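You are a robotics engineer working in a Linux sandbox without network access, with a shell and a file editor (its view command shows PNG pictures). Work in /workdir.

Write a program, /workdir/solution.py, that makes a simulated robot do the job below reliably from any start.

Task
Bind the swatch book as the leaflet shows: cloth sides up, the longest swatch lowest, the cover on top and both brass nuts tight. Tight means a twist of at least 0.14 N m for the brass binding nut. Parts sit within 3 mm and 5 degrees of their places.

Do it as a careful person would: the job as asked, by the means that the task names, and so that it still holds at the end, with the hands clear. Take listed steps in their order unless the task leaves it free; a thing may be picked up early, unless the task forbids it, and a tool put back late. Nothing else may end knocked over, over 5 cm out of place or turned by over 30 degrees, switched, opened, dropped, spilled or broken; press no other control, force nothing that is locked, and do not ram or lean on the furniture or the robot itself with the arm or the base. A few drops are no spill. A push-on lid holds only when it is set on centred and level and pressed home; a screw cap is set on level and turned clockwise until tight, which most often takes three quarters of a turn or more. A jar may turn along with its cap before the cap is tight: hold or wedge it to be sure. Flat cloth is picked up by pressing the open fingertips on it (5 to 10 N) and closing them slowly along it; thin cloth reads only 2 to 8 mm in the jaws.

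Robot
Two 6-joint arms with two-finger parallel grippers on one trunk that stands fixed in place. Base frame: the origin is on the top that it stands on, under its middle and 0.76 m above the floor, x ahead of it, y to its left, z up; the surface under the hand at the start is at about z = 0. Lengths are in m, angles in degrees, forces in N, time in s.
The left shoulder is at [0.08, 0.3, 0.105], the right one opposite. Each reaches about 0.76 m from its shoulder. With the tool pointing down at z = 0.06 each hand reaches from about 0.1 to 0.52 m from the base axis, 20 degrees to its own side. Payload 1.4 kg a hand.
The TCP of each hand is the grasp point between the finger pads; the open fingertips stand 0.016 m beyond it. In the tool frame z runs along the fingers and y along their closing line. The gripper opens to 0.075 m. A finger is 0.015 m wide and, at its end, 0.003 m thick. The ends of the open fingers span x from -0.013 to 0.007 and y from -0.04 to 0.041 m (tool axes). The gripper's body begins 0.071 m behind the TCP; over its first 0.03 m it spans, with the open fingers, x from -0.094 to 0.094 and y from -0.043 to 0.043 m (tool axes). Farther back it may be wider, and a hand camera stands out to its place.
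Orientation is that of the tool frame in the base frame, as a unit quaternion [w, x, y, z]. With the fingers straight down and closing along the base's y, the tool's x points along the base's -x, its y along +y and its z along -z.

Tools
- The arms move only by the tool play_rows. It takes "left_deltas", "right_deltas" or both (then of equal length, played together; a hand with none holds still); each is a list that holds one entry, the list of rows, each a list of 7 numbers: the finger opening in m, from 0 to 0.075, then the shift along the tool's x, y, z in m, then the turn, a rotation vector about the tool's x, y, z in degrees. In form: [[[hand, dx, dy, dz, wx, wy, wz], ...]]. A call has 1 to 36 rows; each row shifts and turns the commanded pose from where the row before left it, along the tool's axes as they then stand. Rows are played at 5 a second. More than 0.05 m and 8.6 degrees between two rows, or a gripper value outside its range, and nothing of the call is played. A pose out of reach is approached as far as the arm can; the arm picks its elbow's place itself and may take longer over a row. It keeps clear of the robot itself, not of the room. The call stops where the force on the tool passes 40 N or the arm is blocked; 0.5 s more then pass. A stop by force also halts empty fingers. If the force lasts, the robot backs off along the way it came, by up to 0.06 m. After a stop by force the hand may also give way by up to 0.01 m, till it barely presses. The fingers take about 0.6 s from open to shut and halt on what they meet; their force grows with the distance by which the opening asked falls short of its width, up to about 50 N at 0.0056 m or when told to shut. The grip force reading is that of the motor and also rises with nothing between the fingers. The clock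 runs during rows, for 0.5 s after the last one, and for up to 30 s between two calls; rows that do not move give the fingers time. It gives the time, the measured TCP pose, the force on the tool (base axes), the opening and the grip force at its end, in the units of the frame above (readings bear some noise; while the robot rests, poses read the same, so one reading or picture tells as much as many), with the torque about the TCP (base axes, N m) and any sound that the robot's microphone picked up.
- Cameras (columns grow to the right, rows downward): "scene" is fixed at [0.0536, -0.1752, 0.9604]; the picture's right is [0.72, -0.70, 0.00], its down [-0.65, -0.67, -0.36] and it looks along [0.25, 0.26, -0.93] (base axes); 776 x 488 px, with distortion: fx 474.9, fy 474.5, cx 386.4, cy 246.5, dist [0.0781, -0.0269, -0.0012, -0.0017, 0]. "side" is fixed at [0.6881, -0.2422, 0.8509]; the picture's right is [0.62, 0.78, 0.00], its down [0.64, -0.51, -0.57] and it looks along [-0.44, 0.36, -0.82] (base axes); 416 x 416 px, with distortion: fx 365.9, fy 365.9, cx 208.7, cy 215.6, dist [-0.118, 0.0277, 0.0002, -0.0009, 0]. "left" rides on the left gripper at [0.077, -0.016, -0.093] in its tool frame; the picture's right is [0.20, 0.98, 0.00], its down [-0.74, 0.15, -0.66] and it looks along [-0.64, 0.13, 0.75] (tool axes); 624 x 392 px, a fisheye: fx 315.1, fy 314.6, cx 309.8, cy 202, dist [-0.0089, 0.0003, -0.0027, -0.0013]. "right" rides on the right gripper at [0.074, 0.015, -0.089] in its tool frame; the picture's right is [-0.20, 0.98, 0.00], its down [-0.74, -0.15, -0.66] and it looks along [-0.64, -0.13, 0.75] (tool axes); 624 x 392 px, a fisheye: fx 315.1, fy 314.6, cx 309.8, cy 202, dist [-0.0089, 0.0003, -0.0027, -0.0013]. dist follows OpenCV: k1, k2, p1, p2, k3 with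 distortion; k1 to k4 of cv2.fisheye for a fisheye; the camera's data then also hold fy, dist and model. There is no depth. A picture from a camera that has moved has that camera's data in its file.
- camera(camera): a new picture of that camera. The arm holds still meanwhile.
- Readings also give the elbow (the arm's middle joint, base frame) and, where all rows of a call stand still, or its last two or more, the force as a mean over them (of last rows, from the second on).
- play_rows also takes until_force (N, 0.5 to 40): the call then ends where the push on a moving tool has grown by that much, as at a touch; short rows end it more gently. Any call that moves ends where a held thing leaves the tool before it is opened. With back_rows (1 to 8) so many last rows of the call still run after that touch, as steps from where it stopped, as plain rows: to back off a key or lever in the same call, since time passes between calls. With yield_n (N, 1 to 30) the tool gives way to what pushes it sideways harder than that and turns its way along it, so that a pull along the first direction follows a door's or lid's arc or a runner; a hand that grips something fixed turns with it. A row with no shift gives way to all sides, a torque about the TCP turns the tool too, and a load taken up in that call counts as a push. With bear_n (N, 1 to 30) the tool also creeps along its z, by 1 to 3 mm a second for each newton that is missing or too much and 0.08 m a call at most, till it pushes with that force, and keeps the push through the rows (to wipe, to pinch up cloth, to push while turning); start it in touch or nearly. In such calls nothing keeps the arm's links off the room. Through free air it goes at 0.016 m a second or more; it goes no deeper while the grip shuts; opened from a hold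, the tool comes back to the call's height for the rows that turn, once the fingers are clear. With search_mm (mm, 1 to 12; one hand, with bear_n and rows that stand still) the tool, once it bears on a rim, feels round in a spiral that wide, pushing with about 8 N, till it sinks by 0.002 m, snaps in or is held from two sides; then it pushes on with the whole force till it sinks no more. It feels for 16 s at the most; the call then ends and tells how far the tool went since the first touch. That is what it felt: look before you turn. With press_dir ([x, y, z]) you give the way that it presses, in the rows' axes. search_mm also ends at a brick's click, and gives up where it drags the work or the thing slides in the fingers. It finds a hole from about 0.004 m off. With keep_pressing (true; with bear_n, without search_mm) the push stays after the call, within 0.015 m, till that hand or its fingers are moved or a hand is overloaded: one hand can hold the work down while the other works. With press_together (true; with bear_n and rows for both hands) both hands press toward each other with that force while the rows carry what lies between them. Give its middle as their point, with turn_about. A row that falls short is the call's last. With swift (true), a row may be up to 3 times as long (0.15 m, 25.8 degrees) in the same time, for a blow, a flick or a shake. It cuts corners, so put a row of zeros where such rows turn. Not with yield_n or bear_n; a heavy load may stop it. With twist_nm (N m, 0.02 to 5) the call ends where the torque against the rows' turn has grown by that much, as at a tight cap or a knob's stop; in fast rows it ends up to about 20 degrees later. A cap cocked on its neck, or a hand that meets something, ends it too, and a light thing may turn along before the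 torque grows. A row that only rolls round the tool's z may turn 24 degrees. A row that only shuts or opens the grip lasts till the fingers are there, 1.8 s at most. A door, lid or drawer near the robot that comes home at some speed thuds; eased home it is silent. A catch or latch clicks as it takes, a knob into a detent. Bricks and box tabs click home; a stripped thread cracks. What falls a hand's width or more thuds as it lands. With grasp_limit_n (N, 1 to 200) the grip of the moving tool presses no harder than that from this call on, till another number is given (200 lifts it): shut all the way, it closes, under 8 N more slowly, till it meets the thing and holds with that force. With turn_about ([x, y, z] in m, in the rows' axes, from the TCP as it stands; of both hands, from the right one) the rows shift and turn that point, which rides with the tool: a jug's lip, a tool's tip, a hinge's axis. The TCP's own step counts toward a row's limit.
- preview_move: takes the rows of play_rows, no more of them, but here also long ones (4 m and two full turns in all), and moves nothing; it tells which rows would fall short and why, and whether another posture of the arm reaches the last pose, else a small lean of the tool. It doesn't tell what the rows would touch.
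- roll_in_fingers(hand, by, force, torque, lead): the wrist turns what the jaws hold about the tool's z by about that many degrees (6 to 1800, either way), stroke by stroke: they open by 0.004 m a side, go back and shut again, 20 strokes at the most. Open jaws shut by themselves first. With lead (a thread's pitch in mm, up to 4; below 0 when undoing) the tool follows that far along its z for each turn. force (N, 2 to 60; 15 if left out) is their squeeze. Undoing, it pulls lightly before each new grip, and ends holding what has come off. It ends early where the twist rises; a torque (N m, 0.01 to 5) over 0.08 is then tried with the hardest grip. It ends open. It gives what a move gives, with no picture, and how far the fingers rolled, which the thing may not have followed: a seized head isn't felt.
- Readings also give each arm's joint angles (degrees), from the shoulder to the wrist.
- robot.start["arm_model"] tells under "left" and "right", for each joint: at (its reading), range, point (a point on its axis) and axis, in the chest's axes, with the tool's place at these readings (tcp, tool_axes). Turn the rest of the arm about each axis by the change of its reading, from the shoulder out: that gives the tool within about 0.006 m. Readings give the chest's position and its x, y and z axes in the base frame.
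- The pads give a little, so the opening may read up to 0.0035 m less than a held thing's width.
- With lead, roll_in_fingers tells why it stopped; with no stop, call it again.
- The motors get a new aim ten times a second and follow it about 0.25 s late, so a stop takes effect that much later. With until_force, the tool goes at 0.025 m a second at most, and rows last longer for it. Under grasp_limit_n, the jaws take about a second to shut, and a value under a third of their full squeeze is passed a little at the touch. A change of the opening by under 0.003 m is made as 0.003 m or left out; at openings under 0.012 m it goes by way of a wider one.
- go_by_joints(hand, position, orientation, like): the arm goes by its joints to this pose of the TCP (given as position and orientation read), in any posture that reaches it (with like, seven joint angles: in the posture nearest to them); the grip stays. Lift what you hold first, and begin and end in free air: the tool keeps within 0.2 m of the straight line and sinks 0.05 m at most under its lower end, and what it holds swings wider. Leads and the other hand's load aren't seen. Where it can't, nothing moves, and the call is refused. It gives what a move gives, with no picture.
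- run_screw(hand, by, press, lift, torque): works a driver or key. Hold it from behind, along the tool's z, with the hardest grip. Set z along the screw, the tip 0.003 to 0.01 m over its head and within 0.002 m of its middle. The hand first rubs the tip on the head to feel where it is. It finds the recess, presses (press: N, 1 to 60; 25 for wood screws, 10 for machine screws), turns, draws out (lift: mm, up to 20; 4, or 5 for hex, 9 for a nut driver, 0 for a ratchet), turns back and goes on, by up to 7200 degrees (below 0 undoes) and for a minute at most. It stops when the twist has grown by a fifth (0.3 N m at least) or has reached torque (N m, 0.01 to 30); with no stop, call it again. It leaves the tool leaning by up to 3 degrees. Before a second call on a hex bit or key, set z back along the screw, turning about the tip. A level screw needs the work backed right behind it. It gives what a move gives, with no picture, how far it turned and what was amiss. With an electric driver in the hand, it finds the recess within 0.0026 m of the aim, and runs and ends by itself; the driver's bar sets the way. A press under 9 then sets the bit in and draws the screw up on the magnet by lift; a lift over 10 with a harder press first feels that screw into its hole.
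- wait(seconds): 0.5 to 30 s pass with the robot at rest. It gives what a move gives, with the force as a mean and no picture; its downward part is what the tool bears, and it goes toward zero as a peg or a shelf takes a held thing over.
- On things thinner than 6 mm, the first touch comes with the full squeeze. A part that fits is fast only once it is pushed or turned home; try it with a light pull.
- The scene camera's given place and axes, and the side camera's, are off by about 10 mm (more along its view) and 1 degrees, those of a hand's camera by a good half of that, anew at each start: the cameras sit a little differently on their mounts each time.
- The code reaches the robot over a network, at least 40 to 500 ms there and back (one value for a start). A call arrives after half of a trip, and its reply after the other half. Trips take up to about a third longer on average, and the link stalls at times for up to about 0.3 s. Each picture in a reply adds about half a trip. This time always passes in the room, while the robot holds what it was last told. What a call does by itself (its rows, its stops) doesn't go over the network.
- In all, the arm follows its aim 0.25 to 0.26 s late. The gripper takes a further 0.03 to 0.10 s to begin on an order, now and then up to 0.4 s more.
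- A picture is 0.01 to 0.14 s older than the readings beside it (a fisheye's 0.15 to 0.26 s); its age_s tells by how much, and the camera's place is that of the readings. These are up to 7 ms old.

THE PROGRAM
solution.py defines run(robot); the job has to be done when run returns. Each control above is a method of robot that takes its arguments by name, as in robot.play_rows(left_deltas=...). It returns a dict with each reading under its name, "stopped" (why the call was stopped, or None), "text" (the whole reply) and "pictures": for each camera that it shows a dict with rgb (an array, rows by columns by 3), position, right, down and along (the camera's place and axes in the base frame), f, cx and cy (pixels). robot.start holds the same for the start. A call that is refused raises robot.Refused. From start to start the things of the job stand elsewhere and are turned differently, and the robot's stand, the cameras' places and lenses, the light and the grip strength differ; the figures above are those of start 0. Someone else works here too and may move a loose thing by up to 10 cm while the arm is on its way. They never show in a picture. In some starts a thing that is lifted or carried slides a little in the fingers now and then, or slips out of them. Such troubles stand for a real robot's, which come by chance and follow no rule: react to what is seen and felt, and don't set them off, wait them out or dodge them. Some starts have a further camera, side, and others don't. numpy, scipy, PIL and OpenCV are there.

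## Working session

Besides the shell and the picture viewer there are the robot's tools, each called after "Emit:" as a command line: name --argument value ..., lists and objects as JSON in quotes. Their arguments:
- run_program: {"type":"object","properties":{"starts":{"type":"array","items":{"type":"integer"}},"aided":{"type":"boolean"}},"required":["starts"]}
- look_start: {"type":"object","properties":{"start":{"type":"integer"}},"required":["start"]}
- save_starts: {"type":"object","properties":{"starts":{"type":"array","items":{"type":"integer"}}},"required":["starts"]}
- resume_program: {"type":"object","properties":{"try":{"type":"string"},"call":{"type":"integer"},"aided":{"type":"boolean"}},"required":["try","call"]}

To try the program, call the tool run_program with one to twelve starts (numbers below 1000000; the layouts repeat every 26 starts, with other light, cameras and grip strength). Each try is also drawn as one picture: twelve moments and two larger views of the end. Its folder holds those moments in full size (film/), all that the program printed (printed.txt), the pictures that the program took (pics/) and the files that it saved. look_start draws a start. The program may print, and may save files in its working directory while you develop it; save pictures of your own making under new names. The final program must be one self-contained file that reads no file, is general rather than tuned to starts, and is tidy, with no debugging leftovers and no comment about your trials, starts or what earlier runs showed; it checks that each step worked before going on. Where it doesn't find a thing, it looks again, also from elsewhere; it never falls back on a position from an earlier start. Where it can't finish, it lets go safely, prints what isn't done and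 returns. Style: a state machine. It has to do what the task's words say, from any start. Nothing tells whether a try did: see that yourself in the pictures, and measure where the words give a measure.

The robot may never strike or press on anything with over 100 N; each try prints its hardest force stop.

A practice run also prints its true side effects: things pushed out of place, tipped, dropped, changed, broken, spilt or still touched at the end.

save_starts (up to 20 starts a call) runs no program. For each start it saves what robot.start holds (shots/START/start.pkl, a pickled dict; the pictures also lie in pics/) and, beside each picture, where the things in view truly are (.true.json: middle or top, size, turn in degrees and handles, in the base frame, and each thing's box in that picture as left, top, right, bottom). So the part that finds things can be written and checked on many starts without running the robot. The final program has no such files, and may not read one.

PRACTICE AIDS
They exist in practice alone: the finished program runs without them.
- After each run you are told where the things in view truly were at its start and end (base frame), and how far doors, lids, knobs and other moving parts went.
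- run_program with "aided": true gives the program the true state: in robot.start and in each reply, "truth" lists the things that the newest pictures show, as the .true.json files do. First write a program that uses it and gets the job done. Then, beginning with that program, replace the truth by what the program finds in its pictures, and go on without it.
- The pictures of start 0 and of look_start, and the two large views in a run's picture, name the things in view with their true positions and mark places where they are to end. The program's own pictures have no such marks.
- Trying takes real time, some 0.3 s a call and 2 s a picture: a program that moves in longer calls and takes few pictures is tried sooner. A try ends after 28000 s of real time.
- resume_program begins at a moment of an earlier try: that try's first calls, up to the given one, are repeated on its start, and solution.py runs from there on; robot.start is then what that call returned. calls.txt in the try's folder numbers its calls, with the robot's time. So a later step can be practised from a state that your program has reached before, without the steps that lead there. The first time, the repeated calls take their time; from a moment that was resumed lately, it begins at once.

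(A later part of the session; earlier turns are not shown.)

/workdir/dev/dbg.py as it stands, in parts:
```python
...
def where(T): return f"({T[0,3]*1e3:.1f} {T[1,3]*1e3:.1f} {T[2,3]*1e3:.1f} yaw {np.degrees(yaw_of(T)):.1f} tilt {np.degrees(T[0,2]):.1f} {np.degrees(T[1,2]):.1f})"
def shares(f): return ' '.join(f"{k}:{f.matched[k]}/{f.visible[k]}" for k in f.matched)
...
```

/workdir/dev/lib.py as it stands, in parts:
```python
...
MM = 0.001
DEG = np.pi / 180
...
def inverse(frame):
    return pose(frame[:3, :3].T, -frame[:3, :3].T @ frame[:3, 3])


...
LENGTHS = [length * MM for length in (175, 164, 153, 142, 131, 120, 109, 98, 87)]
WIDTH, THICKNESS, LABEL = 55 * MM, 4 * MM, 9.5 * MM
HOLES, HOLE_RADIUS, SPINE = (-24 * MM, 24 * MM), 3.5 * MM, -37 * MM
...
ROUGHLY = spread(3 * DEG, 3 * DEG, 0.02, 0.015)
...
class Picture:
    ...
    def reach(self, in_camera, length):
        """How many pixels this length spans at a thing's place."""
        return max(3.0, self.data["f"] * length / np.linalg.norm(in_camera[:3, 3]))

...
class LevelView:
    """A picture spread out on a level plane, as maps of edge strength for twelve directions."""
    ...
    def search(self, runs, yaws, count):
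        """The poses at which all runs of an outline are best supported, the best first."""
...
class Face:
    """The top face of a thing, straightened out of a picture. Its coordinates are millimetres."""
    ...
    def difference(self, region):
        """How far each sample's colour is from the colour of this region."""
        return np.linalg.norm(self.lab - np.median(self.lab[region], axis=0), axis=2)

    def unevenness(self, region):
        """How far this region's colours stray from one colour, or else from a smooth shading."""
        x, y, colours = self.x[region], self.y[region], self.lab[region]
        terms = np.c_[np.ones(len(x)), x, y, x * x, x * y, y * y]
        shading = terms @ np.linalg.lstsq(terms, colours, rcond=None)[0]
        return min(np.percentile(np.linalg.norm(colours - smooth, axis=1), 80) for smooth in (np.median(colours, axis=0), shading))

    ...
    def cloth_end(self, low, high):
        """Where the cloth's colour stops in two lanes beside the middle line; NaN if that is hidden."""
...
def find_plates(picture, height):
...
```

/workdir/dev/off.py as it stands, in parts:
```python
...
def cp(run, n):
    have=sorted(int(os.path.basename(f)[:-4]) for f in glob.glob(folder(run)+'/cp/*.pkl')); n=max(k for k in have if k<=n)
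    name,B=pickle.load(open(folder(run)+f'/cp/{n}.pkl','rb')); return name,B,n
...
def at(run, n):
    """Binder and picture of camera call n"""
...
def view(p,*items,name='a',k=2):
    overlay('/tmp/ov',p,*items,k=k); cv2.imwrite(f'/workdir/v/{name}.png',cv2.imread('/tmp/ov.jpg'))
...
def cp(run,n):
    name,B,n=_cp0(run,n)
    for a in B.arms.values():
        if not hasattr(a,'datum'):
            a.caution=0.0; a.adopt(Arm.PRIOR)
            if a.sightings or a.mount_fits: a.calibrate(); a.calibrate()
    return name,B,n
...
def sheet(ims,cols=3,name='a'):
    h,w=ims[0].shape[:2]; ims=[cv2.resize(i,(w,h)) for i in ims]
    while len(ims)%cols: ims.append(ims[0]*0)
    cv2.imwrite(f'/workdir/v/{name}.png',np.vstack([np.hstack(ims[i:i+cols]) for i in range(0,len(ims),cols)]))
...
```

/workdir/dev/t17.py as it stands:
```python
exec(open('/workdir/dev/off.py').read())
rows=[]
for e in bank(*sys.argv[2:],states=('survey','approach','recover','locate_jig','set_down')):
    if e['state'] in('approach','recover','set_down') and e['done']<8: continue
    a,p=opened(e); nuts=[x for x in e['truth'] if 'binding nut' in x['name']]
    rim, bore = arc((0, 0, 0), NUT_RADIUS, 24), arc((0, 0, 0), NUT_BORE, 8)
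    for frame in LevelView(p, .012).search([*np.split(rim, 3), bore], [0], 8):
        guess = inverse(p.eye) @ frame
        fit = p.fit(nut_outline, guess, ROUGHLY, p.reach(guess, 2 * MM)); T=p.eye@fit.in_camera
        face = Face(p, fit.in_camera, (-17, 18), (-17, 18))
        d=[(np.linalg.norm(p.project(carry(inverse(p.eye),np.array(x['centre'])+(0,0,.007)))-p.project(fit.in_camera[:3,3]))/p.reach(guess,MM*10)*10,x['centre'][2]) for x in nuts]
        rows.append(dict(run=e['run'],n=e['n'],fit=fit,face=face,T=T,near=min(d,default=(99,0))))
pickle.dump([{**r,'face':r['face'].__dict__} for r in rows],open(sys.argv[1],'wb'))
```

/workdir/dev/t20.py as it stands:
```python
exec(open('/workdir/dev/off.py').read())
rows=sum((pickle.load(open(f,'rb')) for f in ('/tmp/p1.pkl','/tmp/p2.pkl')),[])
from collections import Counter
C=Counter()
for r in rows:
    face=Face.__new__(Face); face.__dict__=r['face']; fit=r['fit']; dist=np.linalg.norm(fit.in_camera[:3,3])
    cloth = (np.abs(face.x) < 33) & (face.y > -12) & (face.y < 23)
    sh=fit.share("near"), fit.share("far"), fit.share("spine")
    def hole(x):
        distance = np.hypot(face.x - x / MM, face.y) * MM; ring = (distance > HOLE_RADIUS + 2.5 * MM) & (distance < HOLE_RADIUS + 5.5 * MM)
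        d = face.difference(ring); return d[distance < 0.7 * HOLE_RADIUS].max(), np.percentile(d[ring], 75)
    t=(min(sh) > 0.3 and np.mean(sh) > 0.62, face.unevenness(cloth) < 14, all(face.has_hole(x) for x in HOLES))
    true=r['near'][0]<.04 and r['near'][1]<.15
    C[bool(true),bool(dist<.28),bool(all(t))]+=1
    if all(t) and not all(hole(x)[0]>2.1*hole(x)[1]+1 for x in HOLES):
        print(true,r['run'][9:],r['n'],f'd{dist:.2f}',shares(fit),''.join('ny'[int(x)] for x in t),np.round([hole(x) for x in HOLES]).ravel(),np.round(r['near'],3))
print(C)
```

```bash
cd /workdir && ls runs | grep ^019; for s in 56 57 58 68 72 73; do echo "== $s"; grep -n -B5 "SETBACK" runs/019_start$s/log.txt | cut -c1-210 | head -24; done | head -130
```

```text
019_start56
019_start57
019_start58
019_start61
019_start62
019_start64
019_start67
019_start68
019_start70
019_start72
019_start73
019_start76
== 56
7-    seen 162@(162,369,22,-85) 132@(248,360,15,-85) 99@(334,352,15,-85) 155@(419,387,11,-85)
8-  71.2 #23 choose [0] left
9-    plan right (343.2 -123.3 17.0 yaw -113.2 tilt 0.0 0.0) R 8  over 0
10-  71.2 #24 approach [0] left
11-    seen 141@(172,-83,16,-112) 109@(244,-130,15,-112) 175@(335,-130,13,-112)
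12:  SETBACK it is no longer under the hand
--
343-    held  [0.2 0.4 -0.8 | 0.3 -3.4 0.3] at [3.6 -0.6 5.8 | 0.1 -0.6 149.7] rim:43/48 bore:17/20 wall:3/22 op 19.5 TRUE(280 137 54 yaw -118 tilt 0) TRUE(276 79 60 yaw 68 tilt 3)
344- 793.8 #506 start_nut [10] left
345-    turned False 0.59 (-8.5 0.7 6.1 yaw -57.9 tilt 2.4 -0.7) j6 -109 F [-1.2  4.1  0.6] M [-0.04, -0.01, 0.01] op 19.7 30.3
346- 800.8 #507 wind_back [10] left
347-    nut False (-2.2 0.3 7.1 yaw -0.0 tilt 0.0 0.0) in hand [ 6.   -3.97  4.37] rim:9/48 bore:10/20 wall:5/22 TRUE(281 136 54 yaw -118 tilt 0) TRUE(272 97 56 yaw -87 tilt 22)
348:  SETBACK it is not on its post
--
366-    seen 0@(292,97,14,-0)
367- 882.6 #539 choose [10] right
368-    plan left (291.5 97.1 14.0 yaw 75.0 tilt 0.0 0.0) S 0  over 0
369- 882.6 #540 approach [10] right
370-    seen 
371:  SETBACK it is not where it was seen
--
386-    seen 0@(291,97,14,-0)
387- 962.1 #568 choose [10] right
388-    plan left (291.4 97.1 14.0 yaw 75.0 tilt 0.0 0.0) S 0  over 0
== 57
14-    seen 176@(239,125,40,-90)
15- 130.2 #38 choose [0] right
16-    plan left (238.9 124.6 17.0 yaw -90.4 tilt 0.0 0.0) S 0  over 0
17- 130.2 #39 approach [0] right
18-    seen 86@(404,85,14,-91)
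19:  SETBACK it is not where it was seen
--
49-    measure (172.5 306.5 14.7 yaw -95.9 tilt 0.0 0.0) spine:18/18 near:47/47 far:46/47 hole 0:12/20 hole 1:16/20 end:14/14 TRUE(190 303 15 yaw -96 tilt 0)
50-    plan left (177.1 351.3 16.7 yaw -95.9 tilt 0.0 0.0) R 0 via stopover over 0
51- 228.9 #102 grasp [1] left
52-    measure (173.0 306.7 14.9 yaw -96.1 tilt 0.0 0.0) spine:18/18 near:35/35 far:29/31 hole 0:11/20 hole 1:18/20 end:0/0 TRUE(190 303 15 yaw -96 tilt 0)
53-    ! 107 play_rows {} stopped in row 6 (left hand): the held thing left the tool; the commanded pose is now the measured one
54:  SETBACK the left arm was stopped: stopped in row 6 (left hand): the held thing left the tool; the commanded pose is now the measured one
--
73-    measure (120.7 -77.4 8.2 yaw -135.0 tilt 0.7 0.1) spine:18/18 near:47/47 far:47/47 hole 0:12/20 hole 1:11/20 end:14/14 TRUE(133 -81 2 yaw -135 tilt 0)
74-    plan left (152.5 -45.6 9.8 yaw -135.0 tilt 0.7 0.1) S 0  over 0
75- 311.6 #160 grasp [1] left
76-    measure (119.9 -78.4 8.3 yaw -134.8 tilt 0.4 0.5) spine:11/11 near:46/46 far:47/47 hole 0:17/20 hole 1:17/20 end:14/14 TRUE(133 -81 2 yaw -135 tilt 0)
77-    ! 165 play_rows {} stopped in row 7 (left hand): the held thing left the tool; the commanded pose is now the measured one
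78:  SETBACK the left arm was stopped: stopped in row 7 (left hand): the held thing left the tool; the commanded pose is now the measured one
== 58
225-    held  [0.7 -0.0 0.3 | -0.1 -1.0 0.2] at [-2.1 2.7 31.0 | 0.2 0.3 -0.2] spine:16/18 near:11/11 far:22/22 hole 0:14/20 hole 1:20/20 end:14/14 op 54.4 TRUE(285 99 68 yaw -90 tilt 1)
226-    book (276.6 109.5 0.0 yaw -90.9 tilt 0.0 0.0) back [-1.0 3.5 0.0 | 0.0 0.0 0.3] inner:24/24 outer:28/28 |  | post 0:0/0 post 1:0/0 BACK(281 59 yaw -90)
227-    settled [-0.4 1.3 0.9 | -0.0 0.1 -0.3] trim [-0.46 -0.11  0.18 -0.14 -0.11 -0.25]
228-    held  [0.8 -0.0 0.3 | -0.1 -1.0 0.2] at [-0.3 3.1 21.9 | 0.2 0.3 0.0] spine:18/18 near:11/11 far:22/22 hole 0:13/20 hole 1:20/20 end:14/14 op 54.4 TRUE(286 97 59 yaw -90 tilt 1)
229-    held  [0.7 -0.1 0.3 | -0.1 -1.0 0.3] at [-1.7 3.8 22.3 | 0.3 0.9 -0.2] spine:17/18 near:11/11 far:22/22 hole 0:13/20 hole 1:20/20 end:14/14 op 54.4 TRUE(287 99 59 yaw -90 tilt 1)
230:  SETBACK it does not go onto the posts
--
324- 991.5 #527 approach [9] left
325-    seen 0@(400,179,14,0)
326-    measure (399.9 178.7 7.0 yaw 0.0 tilt 0.0 0.0) rim:47/48 bore:19/20 wall:19/22 TRUE(132 77 7 yaw 136 tilt 0) TRUE(378 181 7 yaw -71 tilt 0)
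327-    plan left (399.9 178.7 14.0 yaw 90.0 tilt 0.0 0.0) S 0  over 0
328-1001.6 #530 grasp [9] left
329:  SETBACK it is no longer under the hand
--
399-    DONE the first nut
400-1161.7 #595 choose [10] left
401-    plan left (399.9 178.7 14.0 yaw 90.0 tilt 0.0 0.0) S 0  over 0
402-1161.7 #596 approach [10] left
403-    seen 
404:  SETBACK it is not where it was seen
== 68
128-    seen 
129-    seen 
130-    seen 
131-    seen 
132-    seen 
133:  SETBACK it is not to be seen
--
145-    seen 
146-    seen 
147-    seen 
148-    seen 
149-    seen 
150:  SETBACK it is not to be seen
--
162-    seen 
163-    seen 
164-    seen 
165-    seen 
166-    seen 
167:  SETBACK it is not to be seen
== 72
64-    measure (458.5 308.1 14.9 yaw -95.1 tilt 0.0 0.0) spine:18/18 near:44/44 far:44/44 hole 0:18/20 hole 1:16/20 end:14/14 TRUE(461 307 15 yaw -96 tilt 0)
65-    plan left (462.1 347.4 16.9 yaw -95.1 tilt 0.0 0.0) S 0  over 0
66- 210.2 #91 grasp [2] left
67-    measure (458.6 306.0 15.0 yaw -95.2 tilt 0.0 0.0) spine:5/6 near:41/41 far:43/44 hole 0:15/20 hole 1:18/20 end:14/14 TRUE(461 307 15 yaw -96 tilt 0)
68-    ! 96 play_rows {} stopped in row 7 (left hand): the held thing left the tool; the commanded pose is now the measured one
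69:  SETBACK the left arm was stopped: stopped in row 7 (left hand): the held thing left the tool; the commanded pose is now the measured one
--
71-    seen 96@(375,327,17,-95)
72- 222.7 #99 choose [2] left
73-    plan right (209.9 -149.9 17.0 yaw -92.6 tilt 0.0 0.0) R 8  over 0
74- 222.7 #100 approach [2] left
75-    seen 142@(213,-148,19,-92) 117@(457,-174,24,-94)
76:  SETBACK it is not where it was seen
== 73
186-    DONE the swatch of 98 mm
187- 405.5 #254 choose [8] left
188-    plan left (421.1 46.0 17.0 yaw -93.7 tilt 0.0 0.0) S 8  over 0
189- 405.5 #255 approach [8] left
190-    seen 
191:  SETBACK it is not where it was seen
```

```bash
cd /workdir && cat dev/off.py; sed -n 9,30p runs/019_start56/log.txt | cut -c1-200; echo; sed -n 1,34p runs/019_start57/log.txt | cut -c1-200
```

```text
"""offline access to a run: exec the library + dev logging, load checkpoints, replay replies"""
import os, sys, glob, json, pickle
os.environ['REPLAY']='1'
exec(compile(''.join(open(f).read() for f in sorted(glob.glob('/workdir/src/*.py'))+['/workdir/dev/dbg.py','/workdir/dev/log.py']),'lib_all','exec'))
def folder(run): return glob.glob(f'/workdir/runs/{run}*')[0] if not os.path.isdir(f'/workdir/runs/{run}') else f'/workdir/runs/{run}'
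def cp(run, n):
    have=sorted(int(os.path.basename(f)[:-4]) for f in glob.glob(folder(run)+'/cp/*.pkl')); n=max(k for k in have if k<=n)
    name,B=pickle.load(open(folder(run)+f'/cp/{n}.pkl','rb')); return name,B,n
def pic(run, file, B, opening=.075):
    d=json.load(open(folder(run)+f'/pics/{file}.json')); d['rgb']=cv2.imread(folder(run)+f'/pics/{file}.png')[...,::-1].copy()
    side=file.split('_')[1]
    if side not in B.arms: return Picture(d)
    a=B.arms[side]; read=camera_pose(d)@inverse(a.nominal_mount); a.joints=a.solve(read,a.posture(read)[0],a.chain)[0]; a.opening=opening; B.arm=a
    return a.picture_from(d)
class Replay:
    class Refused(Exception): pass
    def __init__(s, run, n=0):
        s.dir=folder(run); f=open(s.dir+'/replies.pkl','rb'); s.R=[]
        try:
            while True: s.R.append(pickle.load(f))
        except EOFError: pass
        s.start=s.R.pop(0)[3]; files=[f for f in sorted(glob.glob(s.dir+'/pics/*.png')) if not os.path.basename(f).startswith('000')]
        cams=[r for r in s.R if r[1]=='camera']; s.files={r[0]:f for r,f in zip(cams,files)}; s.seek(n)
    def seek(s,n): s.i=sum(r[0]<=n for r in s.R)
    def __getattr__(s, name):
        def call(**k):
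            if s.i>=len(s.R): raise SystemExit('replay ended')
            n,what,args,r=s.R[s.i]
            if name=='camera':
                while what!='camera':
                    for a in s.B.arms.values(): a.take(r)
                    s.i+=1; n,what,args,r=s.R[s.i]
                s.i+=1; c=args['camera']
                if c!=k['camera']: raise SystemExit(f'replay diverged at {n}')
                return {**r,'pictures':{c:{**r['pictures'][c],'rgb':cv2.imread(s.files[n])[...,::-1].copy()}}}
            if what=='camera': return [x for x in s.R[:s.i] if x[1]!='camera'][-1][3]
            s.i+=1; return r
        return call
def resume(run, n=None):
    if n is None: R=Replay(run); B=Binder(Proxy(R)); R.B=B; return B.prepare,B
    name,B,n=cp(run,n); R=Replay(run,n); R.B=B; B.robot=Proxy(R,n)
    for a in B.arms.values(): a.robot=B.robot
    return getattr(B,name),B
def steps(state, count):
    for _ in range(count):
        state=state()
        if not state: break
    return state
def at(run, n):
    """Binder and picture of camera call n"""
    R=Replay(run); n=min(x[0] for x in R.R if x[0]>=n and x[1]=='camera'); name,B,k=cp(run,n-1); B.robot=Proxy(R,n)
    for a in B.arms.values():
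        a.robot=B.robot; last=[x for x in R.R if x[0]<n and x[1]!='camera']
        if last: a.take(last[-1][3])
    _,_,args,r=[x for x in R.R if x[0]==n][0]; c=args['camera']; d={**r['pictures'][c],'rgb':cv2.imread(R.files[n])[...,::-1].copy()}; B.robot.truth=r.get('truth',[])
    if c not in B.arms: return B,Picture(d)
    B.arm=B.arms[c]; return B,B.arm.picture_from(d)
def view(p,*items,name='a',k=2):
    overlay('/tmp/ov',p,*items,k=k); cv2.imwrite(f'/workdir/v/{name}.png',cv2.imread('/tmp/ov.jpg'))
def bank(*patterns, states=None):
    for f in sorted(f for p in patterns for f in glob.glob(f'/workdir/dev/bank/{p}.pkl')):
        for e in pickle.load(open(f,'rb')):
            if states is None or e['state'] in states: yield e
def opened(e):
    a=pickle.loads(e['arm']); return a,a.picture_from({**e['data'],'rgb':cv2.imread(e['file'])[...,::-1].copy()})
_cp0=cp
def cp(run,n):
    name,B,n=_cp0(run,n)
    for a in B.arms.values():
        if not hasattr(a,'datum'):
            a.caution=0.0; a.adopt(Arm.PRIOR)
            if a.sightings or a.mount_fits: a.calibrate(); a.calibrate()
    return name,B,n
def crop(p,X,*items,k=5,r=70):
    overlay('/tmp/ov',p,*items,k=k); im=cv2.imread('/tmp/ov.jpg'); u=(p.project(X)*k).astype(int); r*=k
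    im=cv2.copyMakeBorder(im,r,r,r,r,cv2.BORDER_CONSTANT); return im[max(0,u[1]):u[1]+2*r,max(0,u[0]):u[0]+2*r]
def sheet(ims,cols=3,name='a'):
    h,w=ims[0].shape[:2]; ims=[cv2.resize(i,(w,h)) for i in ims]
    while len(ims)%cols: ims.append(ims[0]*0)
    cv2.imwrite(f'/workdir/v/{name}.png',np.vstack([np.hstack(ims[i:i+cols]) for i in range(0,len(ims),cols)]))
_cp1=cp
def cp(run,n):
    name,B,n=_cp1(run,n)
    for p in B.todo+B.done:
        if p.name=='the cover': p.outline=cover_outline
    return name,B,n
def pictured(R,B,n):
    last=[x for x in R.R if x[0]<n and x[1] not in('camera','preview_move')][-1][3]
    for a in B.arms.values(): a.take(last)
    _,_,args,r=[x for x in R.R if x[0]==n][0]; c=args['camera']; B.robot.truth=r.get('truth',[]); B.arm=B.arms[c]
    return B.arm.picture_from({**r['pictures'][c],'rgb':cv2.imread(R.files[n])[...,::-1].copy()})
def states(run):
    import re
    return [(int(m[1]),m[2],int(m[3])) for m in re.finditer(r'(?m)^ *[\d.]+ #(\d+) (\w+) \[(\d+)\]',open(folder(run)+'/log.txt').read())]
    plan right (343.2 -123.3 17.0 yaw -113.2 tilt 0.0 0.0) R 8  over 0
  71.2 #24 approach [0] left
    seen 141@(172,-83,16,-112) 109@(244,-130,15,-112) 175@(335,-130,13,-112)
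  SETBACK it is no longer under the hand
  85.2 #27 recover [0] right
    seen 
  88.3 #30 choose [0] right
    plan right (334.8 -129.8 12.7 yaw -111.8 tilt 0.5 -0.1) R 8  over 0
  88.3 #31 approach [0] right
    seen 174@(335,-131,13,-113)
    measure (321.4 -174.8 14.9 yaw -112.6 tilt 0.0 0.0) spine:18/18 near:36/50 far:42/50 hole 0:19/20 hole 1:13/20 end:14/14 TRUE(317 -173 15 yaw -112 tilt 0)
    plan right (340.8 -128.2 16.9 yaw -112.6 tilt 0.0 0.0) R 8  over 0
  91.0 #34 grasp [0] right
    measure (322.0 -173.9 14.8 yaw -112.4 tilt 0.0 0.0) spine:18/18 near:41/42 far:39/47 hole 0:15/20 hole 1:20/20 end:0/0 TRUE(317 -173 15 yaw -112 tilt 0)
 101.6 #39 line_up [0] right
    held  [-1.3 0.1 1.0 | 0.1 -0.1 0.0] at [239.6 56.0 75.2 | -0.4 -0.4 -21.8] spine:17/18 near:27/29 far:39/39 hole 0:6/20 hole 1:14/20 end:0/0 op 54.3 TRUE(316 -173 89 yaw -112 tilt 0)
    held  [-3.6 0.2 -3.2 | 0.3 0.1 -0.0] at [-62.0 -58.8 51.8 | -0.1 -0.3 0.1] spine:18/18 near:26/30 far:36/41 hole 0:14/20 hole 1:12/20 end:0/0 op 54.3 TRUE(221 121 66 yaw -90 tilt 0)
    book (286.3 111.5 0.0 yaw -90.3 tilt 0.0 0.0) back [-0.3 0.0 0.0 | 0.0 0.0 -0.3] inner:32/36 outer:32/34 |  | post 0:29/32 post 1:32/32 BACK(280 60 yaw -90)
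 107.8 #43 thread [0] right
    held  [-1.2 0.2 -2.2 | -0.7 0.6 -0.0] at [3.0 0.2 51.6 | -1.2 0.4 -0.0] spine:16/18 near:26/28 far:38/40 hole 0:17/20 hole 1:19/20 end:0/0 op 54.3 TRUE(278 60 66 yaw -90 tilt 0)
    book (286.3 111.5 0.0 yaw -90.3 tilt 0.0 0.0) back [-0.3 0.0 0.0 | 0.0 0.0 -0.3] inner:0/0 outer:17/17 |  | post 0:0/0 post 1:0/0 BACK(280 60 yaw -90)
    settled [-0.3 -0.5 -0.3 | 0.2 0.1 -0.0] trim [-0.01 -0.16  0.42 -0.34 -0.07 -0.15]

   0.0 #0 prepare [0] left
   0.0 #0 locate_jig [0] left
  49.9 #14 survey [0] right
    seen 141@(172,-156,25,-76) 119@(418,-105,25,-76) 107@(258,-153,23,-76) 184@(336,-106,16,-76)
    seen 85@(393,95,27,-90) 0@(384,160,12,0) 0@(187,142,24,0)
    seen 152@(433,325,14,-96) 98@(347,304,10,-96)
    seen 132@(261,329,11,-96) 165@(178,355,15,-96)
    seen 
    seen 131@(262,328,12,-96)
    seen 0@(379,158,16,-0)
    seen 
    seen 
    seen 
    seen 176@(239,125,40,-90)
 130.2 #38 choose [0] right
    plan left (238.9 124.6 17.0 yaw -90.4 tilt 0.0 0.0) S 0  over 0
 130.2 #39 approach [0] right
    seen 86@(404,85,14,-91)
  SETBACK it is not where it was seen
 139.1 #41 recover [0] left
    seen 85@(389,92,25,-88)
 142.6 #44 choose [0] left
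    plan right (336.3 -105.8 17.0 yaw -76.4 tilt 0.0 0.0) R 8  over 0
 142.6 #45 approach [0] left
    seen 141@(182,-168,16,-75) 174@(341,-108,15,-75)
    measure (358.0 -156.8 14.8 yaw -75.1 tilt 0.0 0.0) spine:18/18 near:46/50 far:43/50 hole 0:20/20 hole 1:18/20 end:14/14 TRUE(355 -158 15 yaw -77 tilt 0)
    plan right (345.1 -108.0 16.8 yaw -75.1 tilt 0.0 0.0) R 8  over 0
 158.3 #49 grasp [0] right
    measure (359.5 -154.7 14.8 yaw -75.2 tilt 0.0 0.0) spine:18/18 near:42/45 far:44/50 hole 0:18/20 hole 1:20/20 end:0/0 TRUE(355 -158 15 yaw -77 tilt 0)
 169.9 #54 line_up [0] right
    held  [-1.4 0.3 1.0 | -0.5 -0.3 -0.3] at [223.7 59.6 75.2 | -0.9 -0.3 13.4] spine:17/18 near:30/30 far:39/41 hole 0:15/20 hole 1:16/20 end:1/1 op 54.3 TRUE(354 -158 89 yaw -76 tilt 1)
    held  [-1.5 0.3 1.0 | -0.6 -0.2 -0.2] at [-60.8 -60.5 57.1 | -0.5 -0.3 0.0] spine:18/18 near:30/30 far:38/41 hole 0:12/20 hole 1:13/20 end:1/1 op 54.3 TRUE(218 122 70 yaw -90 tilt 1)
    book (281.2 116.4 0.0 yaw -88.9 tilt 0.0 0.0) back [-0.6 0.1 0.0 | 0.0 0.0 -0.0] inner:35/37 outer:34/36 |  | post 0:29/31 post 1:30/31 BACK(280 60 yaw -90)
 176.5 #58 thread [0] right
```

```bash
cd /workdir && sed -n 112,185p runs/019_start68/log.txt | cut -c1-170 | awk 'NF>1'; cat runs/019_start68/printed.txt | head -20 | cut -c1-250
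```

```text
    settled [-0.2 -0.2 -0.5 | -0.1 -0.0 0.0] trim [ 0.05  0.42 -0.32  0.01  0.13 -0.03]
    held  [1.1 0.1 -0.1 | 0.1 0.5 -0.1] at [0.5 -0.5 23.2 | 0.7 -0.3 -0.0] spine:18/18 near:22/22 far:28/28 hole 0:15/20 hole 1:16/20 end:14/14 op 54.4 TRUE(279 184 53 ya
 271.2 #139 lay_down [4] left
 276.0 #142 inspect [4] left
    book (259.5 207.5 0.0 yaw -92.5 tilt 0.0 0.0) back [0.1 -1.0 0.0 | 0.0 0.0 0.3] inner:0/0 outer:109/112 |  | post 0:20/32 post 1:20/32 BACK(279 160 yaw -90)
    flat True spine:18/18 near:37/37 far:37/37 hole 0:11/20 hole 1:14/20 end:12/14 [-0.3 0.1 -0.4 | -0.1 0.1 0.0] TRUE(279 185 29 yaw -90 tilt 0)
    DONE the swatch of 131 mm
 278.9 #144 choose [5] left
 278.9 #144 survey [5] left
    seen 86@(392,150,16,-101)
    seen 0@(331,318,12,0)
  SETBACK it is not to be seen
 346.6 #168 recover [5] right
 351.3 #171 choose [5] right
 351.3 #171 survey [5] right
    seen 0@(330,321,16,0)
  SETBACK it is not to be seen
 421.7 #195 recover [5] right
 426.6 #198 choose [5] right
 426.6 #198 survey [5] right
    seen 0@(465,283,9,0)
  SETBACK it is not to be seen
 496.3 #222 recover [5] right
 501.2 #225 choose [5] right
 501.2 #225 survey [5] right
    seen 119@(356,-110,22,-98) 109@(192,-94,18,-99)
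    seen 86@(391,151,17,-101)
    seen 0@(465,282,9,0)
    seen 99@(354,429,13,-90) 0@(333,318,9,0)
 519.0 #233 choose [5] left
    plan right (355.9 -109.8 17.0 yaw -98.5 tilt 0.0 0.0) R 0 via stopover over 0
 519.0 #236 approach [5] left
    seen 108@(228,-87,16,-96) 119@(395,-98,16,-96)
 534.7 #239 choose [5] right
    plan right (395.0 -98.5 16.0 yaw -96.5 tilt -0.4 2.6) R 0 via stopover over 0
 534.7 #242 approach [5] right
    seen 119@(395,-97,16,-96)
    measure (392.6 -114.8 15.0 yaw -95.4 tilt 0.0 0.0) spine:18/18 near:34/34 far:34/34 hole 0:20/20 hole 1:16/20 end:14/14 TRUE(395 -130 15 yaw -96 tilt 0)
    plan right (394.8 -91.9 17.0 yaw -95.4 tilt 0.0 0.0) R 0 via stopover over 0
Setback with the swatch of 120 mm: it is not to be seen
Setback with the swatch of 120 mm: it is not to be seen
Setback with the swatch of 120 mm: it is not to be seen
The book is bound.
```

```bash
cd /workdir && sed -n 1,12p runs/019_start68/log.txt | cut -c1-170; grep -n "seen .*@" runs/019_start68/log.txt | sed -n 4,14p | cut -c1-150; cat > /tmp/q.py <<'E'
exec(open('/workdir/dev/off.py').read())
name,B,n=cp('019_start68',144)
print([(round(s.length*1e3) if np.isfinite(s.length) else 'nan',where(s.frame),round(s.distance,2)) for s in B.spots])
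E
python3 /tmp/q.py; ls runs/019_start68/pics | head -14
```

```text
   0.0 #0 prepare [0] left
   0.0 #0 locate_jig [0] left
  47.0 #14 survey [0] right
    seen 143@(122,-70,23,-96) 120@(371,-103,22,-96) 110@(205,-94,21,-96) 179@(295,-76,14,-96)
    seen 
    seen 86@(400,163,21,-97) 0@(469,296,6,0)
    seen 0@(334,331,17,0)
    seen 132@(269,454,13,-87) 98@(355,443,16,-87) 166@(183,467,17,-87) 152@(437,476,19,-88)
  77.0 #25 choose [0] left
    plan left (294.7 -75.7 17.0 yaw -96.2 tilt 0.0 0.0) S 15  over 0
  77.0 #26 approach [0] left
    seen 175@(292,-76,19,-96) 142@(122,-75,23,-96) 108@(205,-99,23,-96) 132@(374,-108,18,-94)
8:    seen 132@(269,454,13,-87) 98@(355,443,16,-87) 166@(183,467,17,-87) 152@(437,476,19,-88)
12:    seen 175@(292,-76,19,-96) 142@(122,-75,23,-96) 108@(205,-99,23,-96) 132@(374,-108,18,-94)
34:    seen 164@(177,467,19,-88) 98@(349,442,16,-88)
56:    seen 97@(347,441,15,-88) 152@(431,473,16,-88) 130@(261,455,16,-87)
78:    seen 142@(123,-63,21,-97) 108@(202,-87,23,-97)
100:    seen 130@(268,446,16,-90)
122:    seen 86@(392,150,16,-101)
126:    seen 0@(331,318,12,0)
141:    seen 0@(330,321,16,0)
157:    seen 0@(465,283,9,0)
172:    seen 119@(356,-110,22,-98) 109@(192,-94,18,-99)
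[(86, '(400.2 163.4 21.1 yaw -97.0 tilt -0.5 0.5)', np.float64(0.4)), (0, '(469.2 296.3 6.4 yaw 0.0 tilt -2.0 0.6)', np.float64(0.4)), (0, '(334.2 330.7 17.1 yaw 0.0 tilt -0.4 0.7)', np.float64(0.36)), (132, '(373.8 -108.0 18.1 yaw -93.8 tilt -2.2 -1.6)', np.float64(0.23)), (97, '(346.9 441.4 15.2 yaw -87.6 tilt -0.0 0.1)', np.float64(0.22)), (108, '(202.2 -87.1 23.5 yaw -97.0 tilt 1.1 0.1)', np.float64(0.22))]
000_left.json
000_left.png
000_right.json
000_right.png
000_scene.json
000_scene.png
000_side.json
000_side.png
004_left.json
004_left.png
007_left.json
007_left.png
010_left.json
010_left.png
```

```bash
cd /workdir && cat > /tmp/q.py <<'E'
exec(open('/workdir/dev/off.py').read())
B,p=at('019_start68',27)
S=list(find_plates(p,0.013))
for s in S: print(round(s.length*1e3,1), where(s.frame), round(s.distance,2))
view(p,*[(partial(plate_outline,np.nan_to_num(s.length,nan=.087)),inverse(p.eye)@s.frame) for s in S])
E
python3 /tmp/q.py
```

```text
142.0 (137.6 -72.8 19.9 yaw -96.2 tilt 0.9 0.1) 0.25
175.0 (307.1 -75.4 15.5 yaw -96.0 tilt 0.9 0.4) 0.19
108.0 (220.3 -97.6 19.1 yaw -96.1 tilt 1.0 0.3) 0.22
120.5 (386.9 -108.1 18.0 yaw -95.2 tilt 0.0 -0.3) 0.23
```

View /workdir/v/a.png

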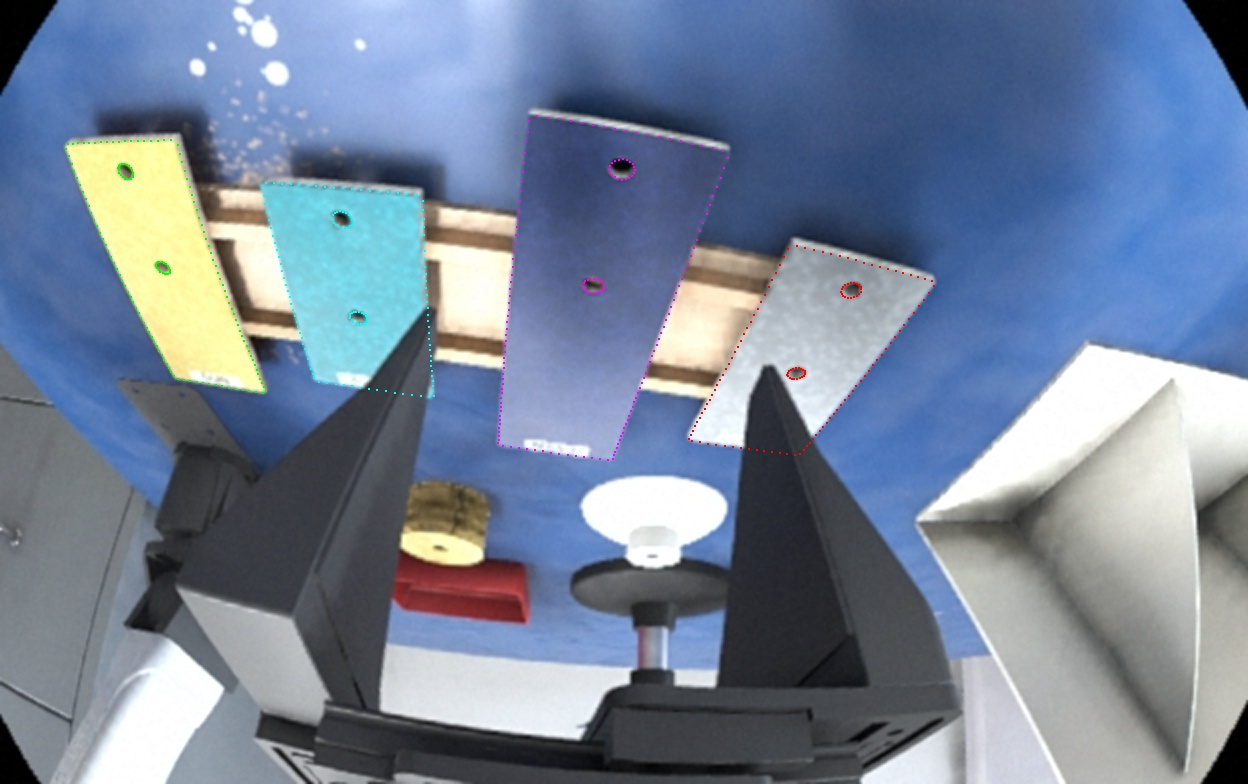

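```bash
cd /workdir && sed -n 329,345p runs/019_start58/log.txt | cut -c1-150; sed -n 404,420p runs/019_start58/log.txt | cut -c1-150;  sed -n 191,202p runs/019_start73/log.txt | cut -c1-150; cat > /tmp/q.py <<'E'
exec(open('/workdir/dev/off.py').read())
ims=[]
for run,n in (('019_start58',528),('019_start58',531),('019_start73',256),('019_start56',25)):
    B,p=at(run,n); ims.append(p.data['rgb'][...,::-1])
sheet(ims,2)
E
python3 /tmp/q.py
```

```text
  SETBACK it is no longer under the hand
1004.8 #532 recover [9] left
    seen 0@(462,147,14,-0)
1009.0 #535 choose [9] left
    plan left (462.0 146.8 14.1 yaw 90.0 tilt 0.0 0.0) S 0  over 0
1009.0 #536 approach [9] left
    seen 0@(463,146,14,0)
    measure (463.1 145.8 7.0 yaw 0.0 tilt 0.0 0.0) rim:47/48 bore:20/20 wall:20/22 TRUE(132 77 7 yaw 136 tilt 0) TRUE(442 151 7 yaw -70 tilt 0)
    plan left (463.1 145.8 14.0 yaw 90.0 tilt 0.0 0.0) S 0  over 0
1012.3 #539 grasp [9] left
    measure (463.3 145.9 7.0 yaw 90.0 tilt 0.0 0.0) rim:48/48 bore:19/20 wall:19/22 TRUE(132 77 7 yaw 136 tilt 0) TRUE(442 151 7 yaw -70 tilt 0)
1021.6 #544 line_up [9] left
    held  [-0.3 0.0 -0.7 | 0.1 -1.9 -0.0] at [-12.3 158.9 28.0 | -3.3 -1.1 -179.4] rim:39/48 bore:14/20 wall:16/22 op 19.4 TRUE(132 77 7 yaw 136 tilt 
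    held  [-0.3 0.0 -0.7 | -0.0 -2.3 -0.0] at [-14.5 5.5 23.6 | 0.5 -0.3 160.1] rim:41/48 bore:15/20 wall:16/22 op 19.4 TRUE(132 77 7 yaw 136 tilt 0) 
    book (301.2 109.3 0.0 yaw -90.6 tilt 0.0 0.0) back [0.7 0.7 0.0 | 0.0 0.0 0.8] inner:0/0 outer:35/35 | spine:18/18 near:20/20 far:22/22 hole 0:12/
1026.7 #548 thread [9] left
    held  [-0.4 -0.0 -0.5 | 0.1 -1.2 -0.0] at [-0.6 1.0 13.8 | -1.3 0.5 159.0] rim:41/48 bore:15/20 wall:16/22 op 19.4 TRUE(132 77 7 yaw 136 tilt 0) T
  SETBACK it is not where it was seen
1164.6 #598 recover [10] left
    seen 
1167.7 #601 choose [10] left
    plan left (148.6 72.2 14.0 yaw -90.0 tilt 0.0 0.0) S 0  over 0
1167.7 #602 approach [10] left
    seen 0@(153,73,16,0)
    measure (153.6 72.4 7.1 yaw 0.0 tilt 0.0 0.0) rim:47/48 bore:20/20 wall:14/22 TRUE(132 77 7 yaw 136 tilt 0) TRUE(280 136 54 yaw -101 tilt 0)
    plan left (153.6 72.4 14.1 yaw -90.0 tilt 0.0 0.0) S 0  over 0
1176.4 #605 grasp [10] left
    measure (154.3 72.0 7.1 yaw -90.0 tilt 0.0 0.0) rim:45/48 bore:19/20 wall:18/22 TRUE(132 77 7 yaw 136 tilt 0) TRUE(280 136 54 yaw -101 tilt 0)
1186.0 #610 line_up [10] left
    held  [-1.6 0.2 -0.1 | -0.1 -2.0 -0.0] at [12.5 -145.6 31.7 | 0.2 -2.5 -0.2] rim:40/48 bore:11/20 wall:16/22 op 19.2 TRUE(135 73 85 yaw 136 tilt 0
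    held  [-1.6 0.1 -0.0 | -0.1 -1.9 -0.0] at [-12.6 7.4 23.9 | 0.1 0.0 152.2] rim:37/48 bore:17/20 wall:17/22 op 19.2 TRUE(288 101 78 yaw -72 tilt 2)
    book (301.5 109.6 0.0 yaw -90.5 tilt 0.0 0.0) back [0.7 0.7 0.0 | 0.0 0.0 0.8] inner:0/0 outer:50/50 | spine:9/9 near:25/25 far:16/16 hole 0:0/0 h
1195.2 #614 thread [10] left
    held  [-1.6 0.1 0.0 | 0.0 -1.9 -0.0] at [-0.6 0.4 14.3 | 0.0 -0.0 152.0] rim:38/48 bore:17/20 wall:17/22 op 19.2 TRUE(282 89 68 yaw -72 tilt 2) TR
  SETBACK it is not where it was seen
 408.6 #257 recover [8] left
    seen 
 411.2 #260 choose [8] left
 411.2 #260 survey [8] left
    seen 86@(403,52,18,-94)
 414.8 #262 choose [8] left
    plan left (403.4 52.0 17.0 yaw -94.2 tilt 0.0 0.0) S 0  over 0
 414.8 #263 approach [8] left
    seen 86@(410,47,16,-94)
    measure (410.6 40.8 14.8 yaw -93.5 tilt 0.0 0.0) spine:16/18 near:25/25 far:25/25 hole 0:15/20 hole 1:19/20 end:14/14 TRUE(421 43 15 yaw -94 tilt 
    plan left (411.0 47.2 16.8 yaw -93.5 tilt 0.0 0.0) S 8  over 0
```

View /workdir/v/a.png

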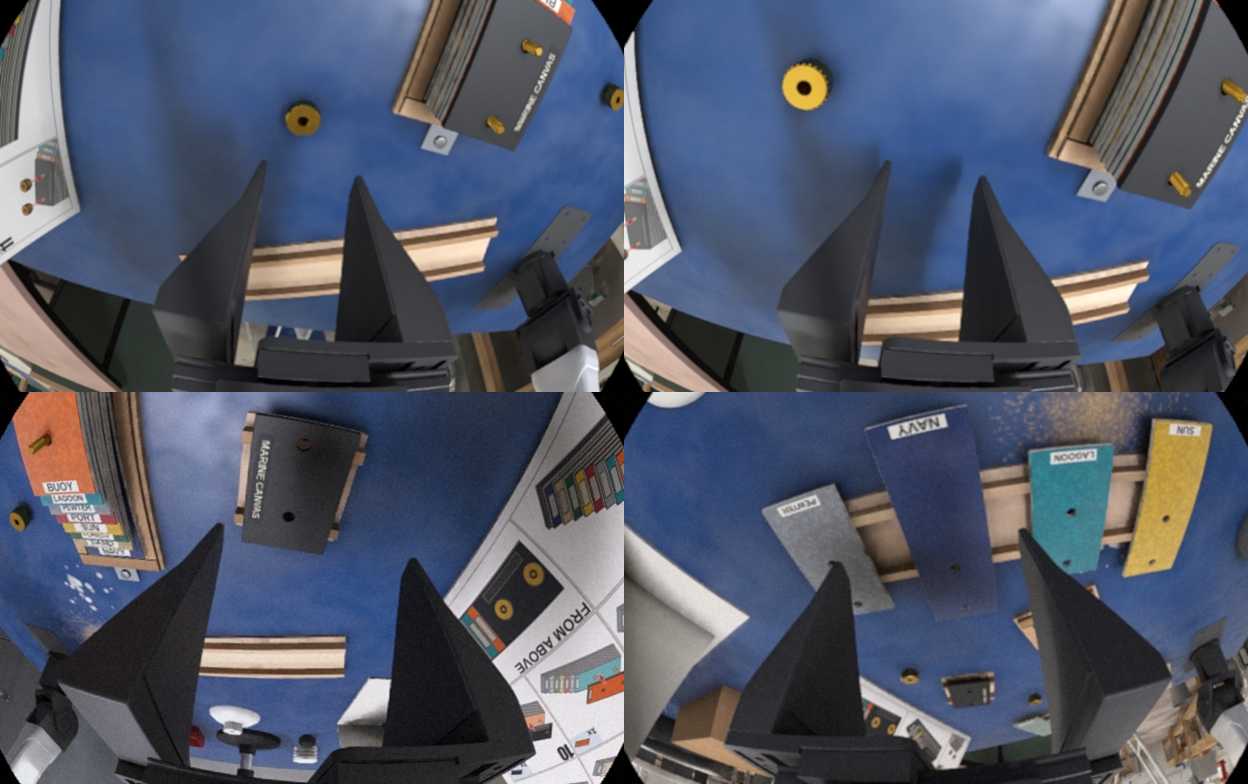

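```bash
cd /workdir && cat > /tmp/q.py <<'E'
exec(open('/workdir/dev/off.py').read())
for n in (256,259,264):
    B,p=at('019_start73',n); height=0.013
    hole_end = partial(plate_outline, LENGTHS[-1], with_end=False)
    runs = [run[::2] for run in hole_end(None).values()]
    for frame in LevelView(p, height).search(runs, np.arange(0, 360, 3) * DEG, 14):
        if np.hypot(frame[0,3]-.42,frame[1,3]-.046)>.04: continue
        guess = inverse(p.eye) @ frame
        fit = p.fit(hole_end, guess, ROUGHLY, p.reach(guess, 3 * MM))
        face = Face(p, fit.in_camera, (-45, 165), (-26, 27))
        cloth = (np.abs(face.x) < 33) & (face.y > -12) & (face.y < 23)
        def hole(x):
            distance = np.hypot(face.x - x / MM, face.y) * MM
            ring = (distance > HOLE_RADIUS + 2.5 * MM) & (distance < HOLE_RADIUS + 5.5 * MM)
            d = face.difference(ring); return round(float(d[distance < 0.7 * HOLE_RADIUS].max()),1), round(float(np.percentile(d[ring], 75)),1)
        print(n, where(p.eye@fit.in_camera), shares(fit), round(face.unevenness(cloth),1), [hole(x) for x in HOLES], face.cloth_end(19,24)-SPINE, face.cloth_end(0,13)-SPINE+LABEL)
E
python3 /tmp/q.py; ls dev/t17.py dev/t18.py dev/t19.py dev/t20.py; ls dev/bank | head -5; ls dev/bank | wc -l; head -30 dev/t19.py | cut -c1-220
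```

```text
256 (422.7 48.9 14.8 yaw -92.6 tilt -0.3 -0.2) spine:17/18 near:24/25 far:24/25 hole 0:14/20 hole 1:20/20 2.6 [(8.9, 6.8), (24.6, 3.8)] 0.0865 0.09599999999999999
259 (422.6 48.3 14.6 yaw -92.7 tilt -0.5 -0.2) spine:18/18 near:25/25 far:24/25 hole 0:14/20 hole 1:20/20 2.8 [(10.6, 7.3), (29.2, 3.8)] 0.0865 0.09599999999999999
264 (423.3 49.0 15.3 yaw -92.6 tilt 1.5 -0.2) spine:17/18 near:25/25 far:25/25 hole 0:15/20 hole 1:19/20 2.2 [(12.3, 2.6), (12.1, 1.9)] 0.0865 0.09599999999999999
dev/t17.py
dev/t18.py
dev/t19.py
dev/t20.py
015_start0.pkl
015_start1.pkl
015_start12.pkl
015_start18.pkl
015_start2.pkl
12
"""plate finder on near pictures: which true plates near the picture's middle are missed, and why"""
exec(open('/workdir/dev/off.py').read())
rows=[]
hole_end = partial(plate_outline, LENGTHS[-1], with_end=False); runs = [run[::2] for run in hole_end(None).values()]
for e in bank(*sys.argv[2:],states=('survey','approach','recover')):
    if e['done']>8: continue
    a,p=opened(e); T=[x for x in e['truth'] if 'canvas swatch' in x['name'] or 'book cover' in x['name']]
    for frame in LevelView(p, .012).search(runs, np.arange(0, 360, 3) * DEG, 14):
        guess = inverse(p.eye) @ frame
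        fit = p.fit(hole_end, guess, ROUGHLY, p.reach(guess, 3 * MM)); F=p.eye@fit.in_camera
        sh=fit.share("near"), fit.share("far"), fit.share("spine")
        if min(sh)<.2 or np.mean(sh)<.5: continue
        face = Face(p, fit.in_camera, (-45, 165), (-26, 27))
        d=[(apart(flat(*x['centre'],x['yaw']*DEG)@shift(-x['size'][0]/2-SPINE),F),abs(wrapped(x['yaw']*DEG-yaw_of(F))),x['size'][0],x['centre'][2]) for x in T]
        rows.append(dict(run=e['run'],n=e['n'],state=e['state'],fit=fit,face=face.__dict__,T=F,near=min(d,default=(9,9,0,0))))
pickle.dump(rows,open(sys.argv[1],'wb'))
```

```bash
cd /workdir && python3 - <<'E'
import glob,re
for f in sorted(glob.glob('runs/01[0-9]_start*/log.txt')):
    L=open(f).read().split('\n'); st=None
    for i,l in enumerate(L):
        m=re.match(r' *([\d.]+) #(\d+) (\w+) \[(\d+)\] (\w+)',l)
        if m: st=m.groups()
        if l.startswith('    !') and 'left the tool' in l: print(f.split('/')[1],st,l[4:].split('stopped in')[1][:22], '| thud' if 'thud' in l else '')
E
for d in runs/019_start*; do echo $d $(tail -1 $d/log.txt); done
```

```text
012_start25 ('772.6', '409', 'screw_down', '9', 'left')  row 13 (left hand): t 
012_start25 ('1093.8', '542', 'screw_down', '9', 'left')  row 12 (left hand): t 
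016_start32 ('385.7', '228', 'line_up', '5', 'left')  row 15 (left hand): t 
016_start42 ('243.3', '151', 'grasp', '5', 'right')  row 4 (right hand): t 
019_start57 ('228.9', '102', 'grasp', '1', 'left')  row 6 (left hand): th 
019_start57 ('311.6', '160', 'grasp', '1', 'left')  row 7 (left hand): th 
019_start72 ('210.2', '91', 'grasp', '2', 'left')  row 7 (left hand): th 
runs/019_start56 END 1215.8 661 previews 129 todo 1
runs/019_start57 END 1088.1 519 previews 82 todo 0
runs/019_start58 END 1332.8 660 previews 29 todo 0
runs/019_start61 END 722.8 407 previews 40 todo 0
runs/019_start62 END 734.9 398 previews 25 todo 0
runs/019_start64 END 880.7 470 previews 52 todo 0
runs/019_start67 END 727.9 384 previews 22 todo 0
runs/019_start68 END 1045.5 483 previews 33 todo 0
runs/019_start70 END 838.2 459 previews 48 todo 0
runs/019_start72 END 976.6 470 previews 39 todo 0
runs/019_start73 END 748.1 413 previews 45 todo 0
runs/019_start76 END 877.6 501 previews 119 todo 0
```

```bash
cd /workdir && grep -h "SETBACK" runs/01[5-9]_start*/log.txt | sed 's/stopped in row.*hand)//' | cut -c1-110 | sort | uniq -c | sort -rn
```

```text
     29   SETBACK it is not where it was seen
     16   SETBACK no arm can take it from where it lies
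      9   SETBACK the right arm was stopped on its way: None
      6   SETBACK the right arm was stopped: None
      6   SETBACK the left arm was stopped: None
      6   SETBACK the jig is not where it seemed to be
      4   SETBACK the left arm was stopped: : the held thing left the tool; the commanded pose is now the measured one
      4   SETBACK it is not to be seen
      4   SETBACK it is not in the fingers as it should be
      3   SETBACK the right arm was stopped: it fell short
      3   SETBACK it is no longer under the hand
      3   SETBACK it has slid too far in the fingers
      3   SETBACK it does not go onto the posts
      1   SETBACK the right arm was stopped: : the held thing left the tool; the commanded pose is now the measured on
      1   SETBACK the right arm was stopped: : the force on the tool passed its limit at 40 N (the readings are from a
      1   SETBACK the left arm was stopped: it fell short
      1   SETBACK the left arm was stopped on its way: None
      1   SETBACK it is not on its post
      1   SETBACK it is not in its place
```

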